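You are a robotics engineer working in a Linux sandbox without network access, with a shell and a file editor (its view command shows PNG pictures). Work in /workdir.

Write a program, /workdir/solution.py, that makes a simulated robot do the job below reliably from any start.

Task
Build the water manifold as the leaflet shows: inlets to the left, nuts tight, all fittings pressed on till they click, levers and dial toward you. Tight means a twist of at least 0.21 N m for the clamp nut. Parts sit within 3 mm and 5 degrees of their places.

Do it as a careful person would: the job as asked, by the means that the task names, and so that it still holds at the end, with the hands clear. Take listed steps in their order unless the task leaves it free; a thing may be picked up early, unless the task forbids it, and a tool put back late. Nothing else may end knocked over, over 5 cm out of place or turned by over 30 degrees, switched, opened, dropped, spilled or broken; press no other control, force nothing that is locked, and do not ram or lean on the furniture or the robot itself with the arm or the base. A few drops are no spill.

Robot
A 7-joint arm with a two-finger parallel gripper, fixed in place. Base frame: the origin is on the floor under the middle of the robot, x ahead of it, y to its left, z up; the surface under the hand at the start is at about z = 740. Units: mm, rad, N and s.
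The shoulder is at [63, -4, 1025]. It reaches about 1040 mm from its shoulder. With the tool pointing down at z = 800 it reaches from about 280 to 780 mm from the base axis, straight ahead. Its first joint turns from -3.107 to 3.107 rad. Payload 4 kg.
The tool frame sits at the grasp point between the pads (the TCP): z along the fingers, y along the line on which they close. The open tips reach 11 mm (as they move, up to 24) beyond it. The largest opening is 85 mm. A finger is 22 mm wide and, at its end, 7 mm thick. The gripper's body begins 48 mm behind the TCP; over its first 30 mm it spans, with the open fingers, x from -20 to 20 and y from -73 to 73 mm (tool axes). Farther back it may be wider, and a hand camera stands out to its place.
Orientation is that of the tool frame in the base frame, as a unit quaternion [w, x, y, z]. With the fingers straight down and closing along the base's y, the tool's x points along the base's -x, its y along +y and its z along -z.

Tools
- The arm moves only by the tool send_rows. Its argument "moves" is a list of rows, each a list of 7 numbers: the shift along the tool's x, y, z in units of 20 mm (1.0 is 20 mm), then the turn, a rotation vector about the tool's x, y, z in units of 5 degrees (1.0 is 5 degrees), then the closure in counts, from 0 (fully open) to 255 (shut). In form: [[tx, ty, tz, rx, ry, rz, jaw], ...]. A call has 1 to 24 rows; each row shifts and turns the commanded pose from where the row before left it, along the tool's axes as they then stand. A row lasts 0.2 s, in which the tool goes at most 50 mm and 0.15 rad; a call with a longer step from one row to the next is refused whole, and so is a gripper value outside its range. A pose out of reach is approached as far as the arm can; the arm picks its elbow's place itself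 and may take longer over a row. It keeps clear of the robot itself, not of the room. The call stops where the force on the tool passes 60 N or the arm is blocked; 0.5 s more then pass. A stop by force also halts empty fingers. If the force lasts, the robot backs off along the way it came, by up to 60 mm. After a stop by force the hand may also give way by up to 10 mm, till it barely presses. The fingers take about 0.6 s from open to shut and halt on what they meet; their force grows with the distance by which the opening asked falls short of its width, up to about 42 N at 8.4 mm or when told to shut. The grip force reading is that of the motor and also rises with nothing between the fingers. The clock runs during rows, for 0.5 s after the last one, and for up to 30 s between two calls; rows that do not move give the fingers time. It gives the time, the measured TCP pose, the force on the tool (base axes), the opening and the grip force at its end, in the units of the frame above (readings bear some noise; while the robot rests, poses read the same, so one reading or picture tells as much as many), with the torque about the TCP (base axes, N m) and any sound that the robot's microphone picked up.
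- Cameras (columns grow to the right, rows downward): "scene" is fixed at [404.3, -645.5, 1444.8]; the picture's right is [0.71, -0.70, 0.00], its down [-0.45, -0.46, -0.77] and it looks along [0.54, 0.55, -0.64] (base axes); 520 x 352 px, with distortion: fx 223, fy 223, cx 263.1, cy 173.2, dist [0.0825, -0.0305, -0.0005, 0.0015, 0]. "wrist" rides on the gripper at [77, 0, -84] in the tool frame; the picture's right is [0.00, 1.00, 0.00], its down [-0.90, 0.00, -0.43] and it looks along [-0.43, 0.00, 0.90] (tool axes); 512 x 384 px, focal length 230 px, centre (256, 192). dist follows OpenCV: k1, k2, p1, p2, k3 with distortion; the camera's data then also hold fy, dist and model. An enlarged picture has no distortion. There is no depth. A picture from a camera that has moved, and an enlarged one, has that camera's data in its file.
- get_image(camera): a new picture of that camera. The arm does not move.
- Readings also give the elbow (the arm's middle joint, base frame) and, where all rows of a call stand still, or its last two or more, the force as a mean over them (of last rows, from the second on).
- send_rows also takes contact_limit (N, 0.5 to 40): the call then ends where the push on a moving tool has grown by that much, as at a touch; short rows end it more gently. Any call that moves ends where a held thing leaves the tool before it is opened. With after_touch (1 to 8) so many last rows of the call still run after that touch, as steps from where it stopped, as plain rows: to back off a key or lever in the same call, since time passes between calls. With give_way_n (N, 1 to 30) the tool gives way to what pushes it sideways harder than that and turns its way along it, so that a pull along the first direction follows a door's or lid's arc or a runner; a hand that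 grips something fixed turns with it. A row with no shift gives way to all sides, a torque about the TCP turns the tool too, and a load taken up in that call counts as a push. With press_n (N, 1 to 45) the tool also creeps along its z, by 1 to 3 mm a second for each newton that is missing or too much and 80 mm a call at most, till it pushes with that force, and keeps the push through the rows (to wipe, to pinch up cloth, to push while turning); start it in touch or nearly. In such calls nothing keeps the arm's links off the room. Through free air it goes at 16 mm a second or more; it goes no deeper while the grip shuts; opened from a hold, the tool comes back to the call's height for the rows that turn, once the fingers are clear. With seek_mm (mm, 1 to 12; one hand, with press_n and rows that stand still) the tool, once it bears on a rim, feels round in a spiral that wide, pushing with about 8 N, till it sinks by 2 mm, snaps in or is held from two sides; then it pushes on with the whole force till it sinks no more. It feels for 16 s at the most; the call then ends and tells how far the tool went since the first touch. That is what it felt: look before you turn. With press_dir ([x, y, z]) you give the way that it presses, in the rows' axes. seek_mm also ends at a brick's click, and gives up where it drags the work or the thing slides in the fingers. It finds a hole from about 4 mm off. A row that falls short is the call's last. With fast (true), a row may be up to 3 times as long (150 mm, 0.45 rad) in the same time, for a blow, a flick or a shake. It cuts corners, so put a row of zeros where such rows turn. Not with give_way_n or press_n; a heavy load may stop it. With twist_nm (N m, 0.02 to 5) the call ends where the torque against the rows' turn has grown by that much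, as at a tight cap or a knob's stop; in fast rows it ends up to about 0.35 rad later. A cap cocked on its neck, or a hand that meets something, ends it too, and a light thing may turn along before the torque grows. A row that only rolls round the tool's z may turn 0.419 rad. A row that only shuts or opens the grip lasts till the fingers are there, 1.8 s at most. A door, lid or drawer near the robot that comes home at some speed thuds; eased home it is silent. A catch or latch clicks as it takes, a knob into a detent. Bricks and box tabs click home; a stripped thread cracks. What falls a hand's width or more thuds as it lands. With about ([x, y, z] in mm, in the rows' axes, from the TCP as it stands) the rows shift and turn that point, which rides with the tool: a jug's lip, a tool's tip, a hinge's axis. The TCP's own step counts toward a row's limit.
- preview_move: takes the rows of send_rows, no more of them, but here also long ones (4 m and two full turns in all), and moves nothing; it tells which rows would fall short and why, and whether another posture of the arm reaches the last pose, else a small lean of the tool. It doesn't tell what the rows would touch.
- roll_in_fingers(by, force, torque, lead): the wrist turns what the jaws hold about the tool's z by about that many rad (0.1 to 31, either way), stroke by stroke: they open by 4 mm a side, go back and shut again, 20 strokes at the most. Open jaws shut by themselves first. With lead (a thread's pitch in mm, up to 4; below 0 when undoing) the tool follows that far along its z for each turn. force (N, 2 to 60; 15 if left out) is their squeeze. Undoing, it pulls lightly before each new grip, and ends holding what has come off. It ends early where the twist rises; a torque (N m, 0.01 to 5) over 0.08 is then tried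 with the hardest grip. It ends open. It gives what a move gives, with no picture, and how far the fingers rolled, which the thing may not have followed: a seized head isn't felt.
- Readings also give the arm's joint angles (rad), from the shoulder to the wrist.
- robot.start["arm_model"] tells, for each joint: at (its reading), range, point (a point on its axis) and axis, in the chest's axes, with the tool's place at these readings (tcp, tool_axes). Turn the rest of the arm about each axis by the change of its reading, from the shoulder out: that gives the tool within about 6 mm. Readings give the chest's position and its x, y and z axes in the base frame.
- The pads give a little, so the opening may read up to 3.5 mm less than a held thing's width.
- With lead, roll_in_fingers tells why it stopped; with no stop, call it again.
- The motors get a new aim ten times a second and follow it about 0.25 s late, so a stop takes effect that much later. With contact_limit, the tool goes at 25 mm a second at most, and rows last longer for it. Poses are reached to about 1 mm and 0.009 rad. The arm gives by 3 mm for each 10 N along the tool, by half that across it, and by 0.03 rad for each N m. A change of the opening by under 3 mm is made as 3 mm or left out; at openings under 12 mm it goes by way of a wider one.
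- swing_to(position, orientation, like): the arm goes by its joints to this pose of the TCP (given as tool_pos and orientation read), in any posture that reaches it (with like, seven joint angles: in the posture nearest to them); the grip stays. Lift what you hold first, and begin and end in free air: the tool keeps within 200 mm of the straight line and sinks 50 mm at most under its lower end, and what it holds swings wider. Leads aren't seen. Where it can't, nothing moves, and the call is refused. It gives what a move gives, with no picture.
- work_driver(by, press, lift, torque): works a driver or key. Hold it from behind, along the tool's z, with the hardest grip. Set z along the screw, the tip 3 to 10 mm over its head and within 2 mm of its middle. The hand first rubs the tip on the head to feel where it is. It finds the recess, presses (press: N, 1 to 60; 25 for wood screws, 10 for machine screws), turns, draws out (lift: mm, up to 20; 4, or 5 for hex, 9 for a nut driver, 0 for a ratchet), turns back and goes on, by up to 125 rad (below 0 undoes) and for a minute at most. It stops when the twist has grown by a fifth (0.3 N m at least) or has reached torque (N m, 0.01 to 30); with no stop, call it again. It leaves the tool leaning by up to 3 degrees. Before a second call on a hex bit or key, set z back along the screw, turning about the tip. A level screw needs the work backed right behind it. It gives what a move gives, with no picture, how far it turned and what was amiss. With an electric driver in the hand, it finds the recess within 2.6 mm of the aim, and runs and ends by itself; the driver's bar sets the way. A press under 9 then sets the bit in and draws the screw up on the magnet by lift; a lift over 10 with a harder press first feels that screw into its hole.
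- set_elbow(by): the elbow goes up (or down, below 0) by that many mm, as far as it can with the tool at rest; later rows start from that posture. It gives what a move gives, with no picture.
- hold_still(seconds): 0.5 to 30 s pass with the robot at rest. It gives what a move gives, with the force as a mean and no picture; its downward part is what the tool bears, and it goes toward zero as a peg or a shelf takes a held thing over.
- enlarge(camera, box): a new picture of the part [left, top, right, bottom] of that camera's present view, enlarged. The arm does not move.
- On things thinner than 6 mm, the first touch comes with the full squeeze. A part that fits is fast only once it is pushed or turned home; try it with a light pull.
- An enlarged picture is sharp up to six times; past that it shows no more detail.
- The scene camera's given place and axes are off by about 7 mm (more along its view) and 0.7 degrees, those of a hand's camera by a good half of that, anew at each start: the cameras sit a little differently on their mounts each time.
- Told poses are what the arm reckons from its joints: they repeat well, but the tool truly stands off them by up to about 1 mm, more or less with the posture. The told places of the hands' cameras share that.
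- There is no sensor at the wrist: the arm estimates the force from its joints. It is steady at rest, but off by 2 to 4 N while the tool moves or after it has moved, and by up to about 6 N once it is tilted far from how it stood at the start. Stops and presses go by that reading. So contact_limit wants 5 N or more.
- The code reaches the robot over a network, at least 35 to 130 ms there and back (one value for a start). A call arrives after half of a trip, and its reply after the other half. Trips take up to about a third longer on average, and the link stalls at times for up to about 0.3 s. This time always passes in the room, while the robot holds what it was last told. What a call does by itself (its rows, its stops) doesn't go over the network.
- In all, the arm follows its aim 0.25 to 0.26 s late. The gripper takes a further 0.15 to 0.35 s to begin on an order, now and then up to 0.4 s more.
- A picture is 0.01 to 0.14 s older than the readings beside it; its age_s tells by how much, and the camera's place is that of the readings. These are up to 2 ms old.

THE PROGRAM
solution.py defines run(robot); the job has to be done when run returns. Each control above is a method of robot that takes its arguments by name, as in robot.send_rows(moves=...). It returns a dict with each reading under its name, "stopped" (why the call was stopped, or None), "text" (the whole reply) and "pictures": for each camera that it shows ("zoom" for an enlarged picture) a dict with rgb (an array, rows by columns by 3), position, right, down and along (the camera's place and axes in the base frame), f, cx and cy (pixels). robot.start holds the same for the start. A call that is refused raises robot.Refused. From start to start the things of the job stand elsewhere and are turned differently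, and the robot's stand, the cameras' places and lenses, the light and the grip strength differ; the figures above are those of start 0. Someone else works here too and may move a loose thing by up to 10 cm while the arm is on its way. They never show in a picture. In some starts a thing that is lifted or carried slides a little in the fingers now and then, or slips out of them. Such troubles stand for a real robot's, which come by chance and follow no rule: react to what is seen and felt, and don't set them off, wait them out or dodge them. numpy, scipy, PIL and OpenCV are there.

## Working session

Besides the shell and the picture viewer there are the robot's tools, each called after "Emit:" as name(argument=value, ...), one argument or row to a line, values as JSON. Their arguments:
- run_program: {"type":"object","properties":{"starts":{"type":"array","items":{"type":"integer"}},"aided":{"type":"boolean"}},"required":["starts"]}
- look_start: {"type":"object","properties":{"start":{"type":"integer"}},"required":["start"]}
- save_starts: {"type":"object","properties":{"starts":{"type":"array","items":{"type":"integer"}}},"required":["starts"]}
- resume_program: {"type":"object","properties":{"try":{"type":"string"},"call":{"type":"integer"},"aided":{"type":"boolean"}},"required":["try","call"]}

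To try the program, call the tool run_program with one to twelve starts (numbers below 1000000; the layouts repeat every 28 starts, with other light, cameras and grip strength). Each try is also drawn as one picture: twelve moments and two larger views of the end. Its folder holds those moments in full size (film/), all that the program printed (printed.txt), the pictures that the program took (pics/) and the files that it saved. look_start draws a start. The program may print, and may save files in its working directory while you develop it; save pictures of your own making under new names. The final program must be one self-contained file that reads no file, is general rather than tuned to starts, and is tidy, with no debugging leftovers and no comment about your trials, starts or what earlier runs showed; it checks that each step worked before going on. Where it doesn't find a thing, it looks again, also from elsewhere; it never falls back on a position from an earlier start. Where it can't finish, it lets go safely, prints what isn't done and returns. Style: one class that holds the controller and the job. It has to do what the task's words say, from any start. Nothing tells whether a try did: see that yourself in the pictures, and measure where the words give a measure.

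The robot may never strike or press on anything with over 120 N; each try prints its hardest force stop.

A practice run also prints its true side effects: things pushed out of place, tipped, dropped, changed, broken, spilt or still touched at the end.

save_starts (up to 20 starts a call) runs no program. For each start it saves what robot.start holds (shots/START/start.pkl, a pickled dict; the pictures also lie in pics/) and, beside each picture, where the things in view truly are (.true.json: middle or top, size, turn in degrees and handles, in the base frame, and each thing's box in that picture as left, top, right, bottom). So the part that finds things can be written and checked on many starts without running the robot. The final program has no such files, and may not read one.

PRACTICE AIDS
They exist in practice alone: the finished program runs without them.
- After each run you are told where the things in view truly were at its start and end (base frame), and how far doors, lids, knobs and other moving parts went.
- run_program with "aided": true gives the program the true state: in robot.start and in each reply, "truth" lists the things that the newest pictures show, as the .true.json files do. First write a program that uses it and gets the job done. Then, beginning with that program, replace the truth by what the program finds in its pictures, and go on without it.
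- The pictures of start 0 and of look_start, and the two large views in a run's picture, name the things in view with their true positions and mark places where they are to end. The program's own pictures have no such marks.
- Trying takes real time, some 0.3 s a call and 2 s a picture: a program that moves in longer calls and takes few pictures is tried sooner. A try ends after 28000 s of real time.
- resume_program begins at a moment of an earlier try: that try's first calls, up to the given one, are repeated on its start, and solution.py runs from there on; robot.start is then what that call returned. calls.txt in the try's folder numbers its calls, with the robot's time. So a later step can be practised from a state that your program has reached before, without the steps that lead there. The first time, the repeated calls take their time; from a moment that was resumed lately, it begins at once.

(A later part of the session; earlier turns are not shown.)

View /tmp/a.png

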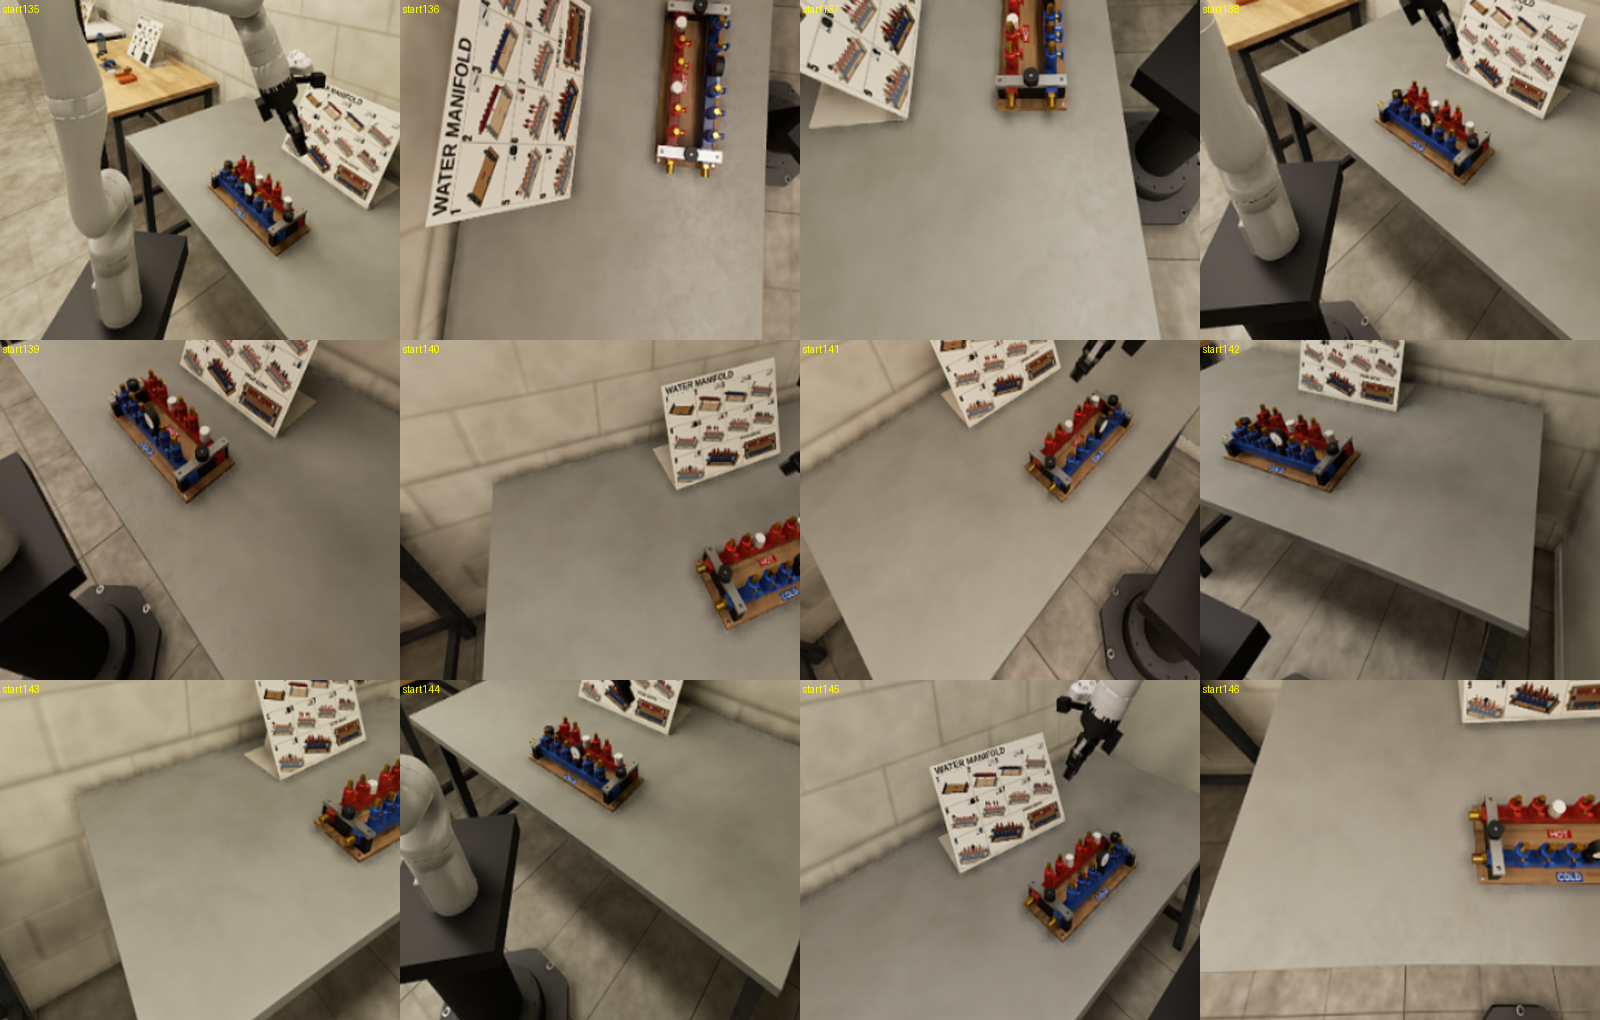

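View /workdir/runs/053_start142/film.png

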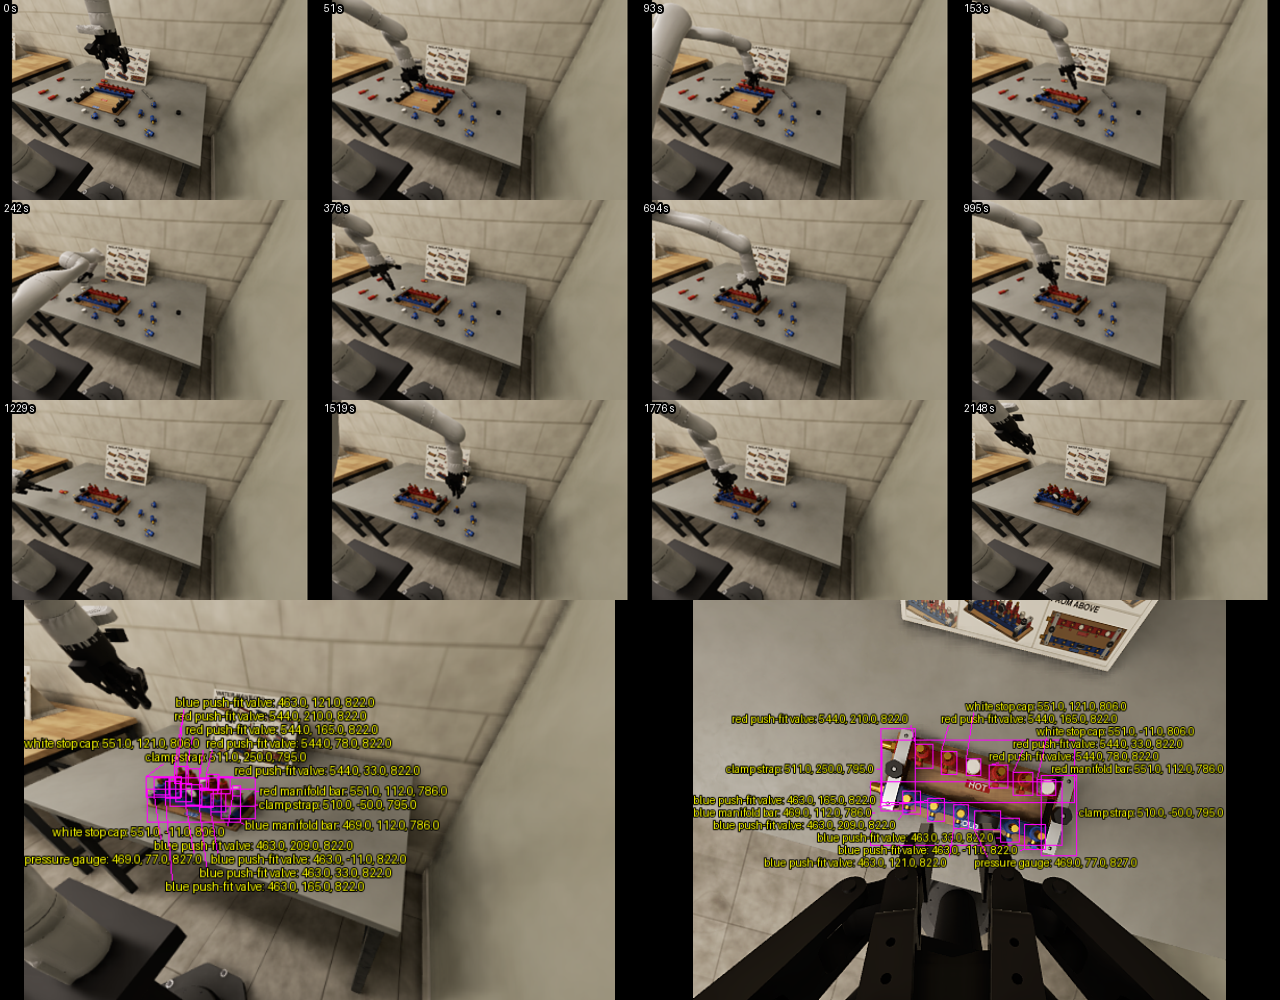

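```bash
cd /workdir && cmp solution.py dev/final_053.py && echo identical && python3 -m py_compile solution.py && echo compiles && grep -nE "open\(|np\.load|imread|pickle|truth|imwrite|\.save\(" solution.py; grep -nE "^class |^def " solution.py; wc -l solution.py
```

```text
identical
compiles
25:def shift(x=0.0, y=0.0, z=0.0):
31:def turn(axis, degrees):
37:def twist(six):
42:def untwist(pose):
46:def inverse(pose):
53:def apply(pose, points):
57:def unit(vectors):
61:def between(first, last, spacing=25.0):
68:def heading(vector):
72:def wrap(degrees):
86:def prism(paint, section, low, high, taper=1.0, at=None):
94:def rod(paint, radius, low, high, taper=1.0, at=None, sides=24):
99:def block(paint, xs, ys, zs, at=None):
104:def shape(solids):
130:def cast(form, eye, rays):
142:def distance(form, points):
150:def project(view, points):
155:def rays_of(view, pixels):
159:def sample(image, pixels):
164:def shown(view, points):
170:def tones_of(rgb, grey):
177:def outline(form, seen_at, view, hiders=(), most=450):
208:def find_edges(line, view, reach):
233:def align(sights, values, spread, reaches=(5, 3, 1.5, 1)):
269:def pose_of(position, orientation):
275:def hand_at(point, yaw, lean=0.0):
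280:def fingertip(opening):
285:def arm_of(start):
297:def forward(arm, joints):
308:def slack(joints):
314:def joints_for(arm, pose):
348:def board_solids():
364:def spigot_at(index):
369:def bar_solids(colour):
384:def valve_solids(colour):
391:def gauge_solids():
397:def strap_solids():
402:def nut_solids():
407:def cap_solids():
411:def leaflet_solids():
415:def cloud_of(form, spacing):
430:def pinch(centre, axis, width, depths, around=False, final=False, cost=0.0, give=3.5):
437:def lying(height, middle, pitch, roll):
442:def kind_of(name, solids, keys, pinches=(), usual=(UPRIGHT,), upset=(), period=360, count=1, spacing=3.0, berth=0.0,
456:def bar_kind(colour):
468:def valve_kind(colour, count):
502:def step_of(name, base, seat, entry):
507:def fittings(name, bar, spigots):
523:def hand_form(inner, opening):
541:def upright(pose):
545:def as_it_lies(kind, pose):
551:def holds_of(pinches, pose, lowest, final=False):
576:def likeness(chart, paint):
602:def grain(tones):
611:def chart_of(views, middle, half, cell=2.0):
633:def flatten(corners, eye, corner, cell):
639:def cover(chart, solids, pose):
649:def sketch(form, pose, eye, corner, size, cell):
667:def template_of(kind, paints, tones, cell):
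679:def search(chart, kind, rests, floor, allowed, most):
723:def search_leaflet(chart, floor, allowed):
772:class ManifoldBuilder:
2019:def run(robot):
2020 solution.py
```

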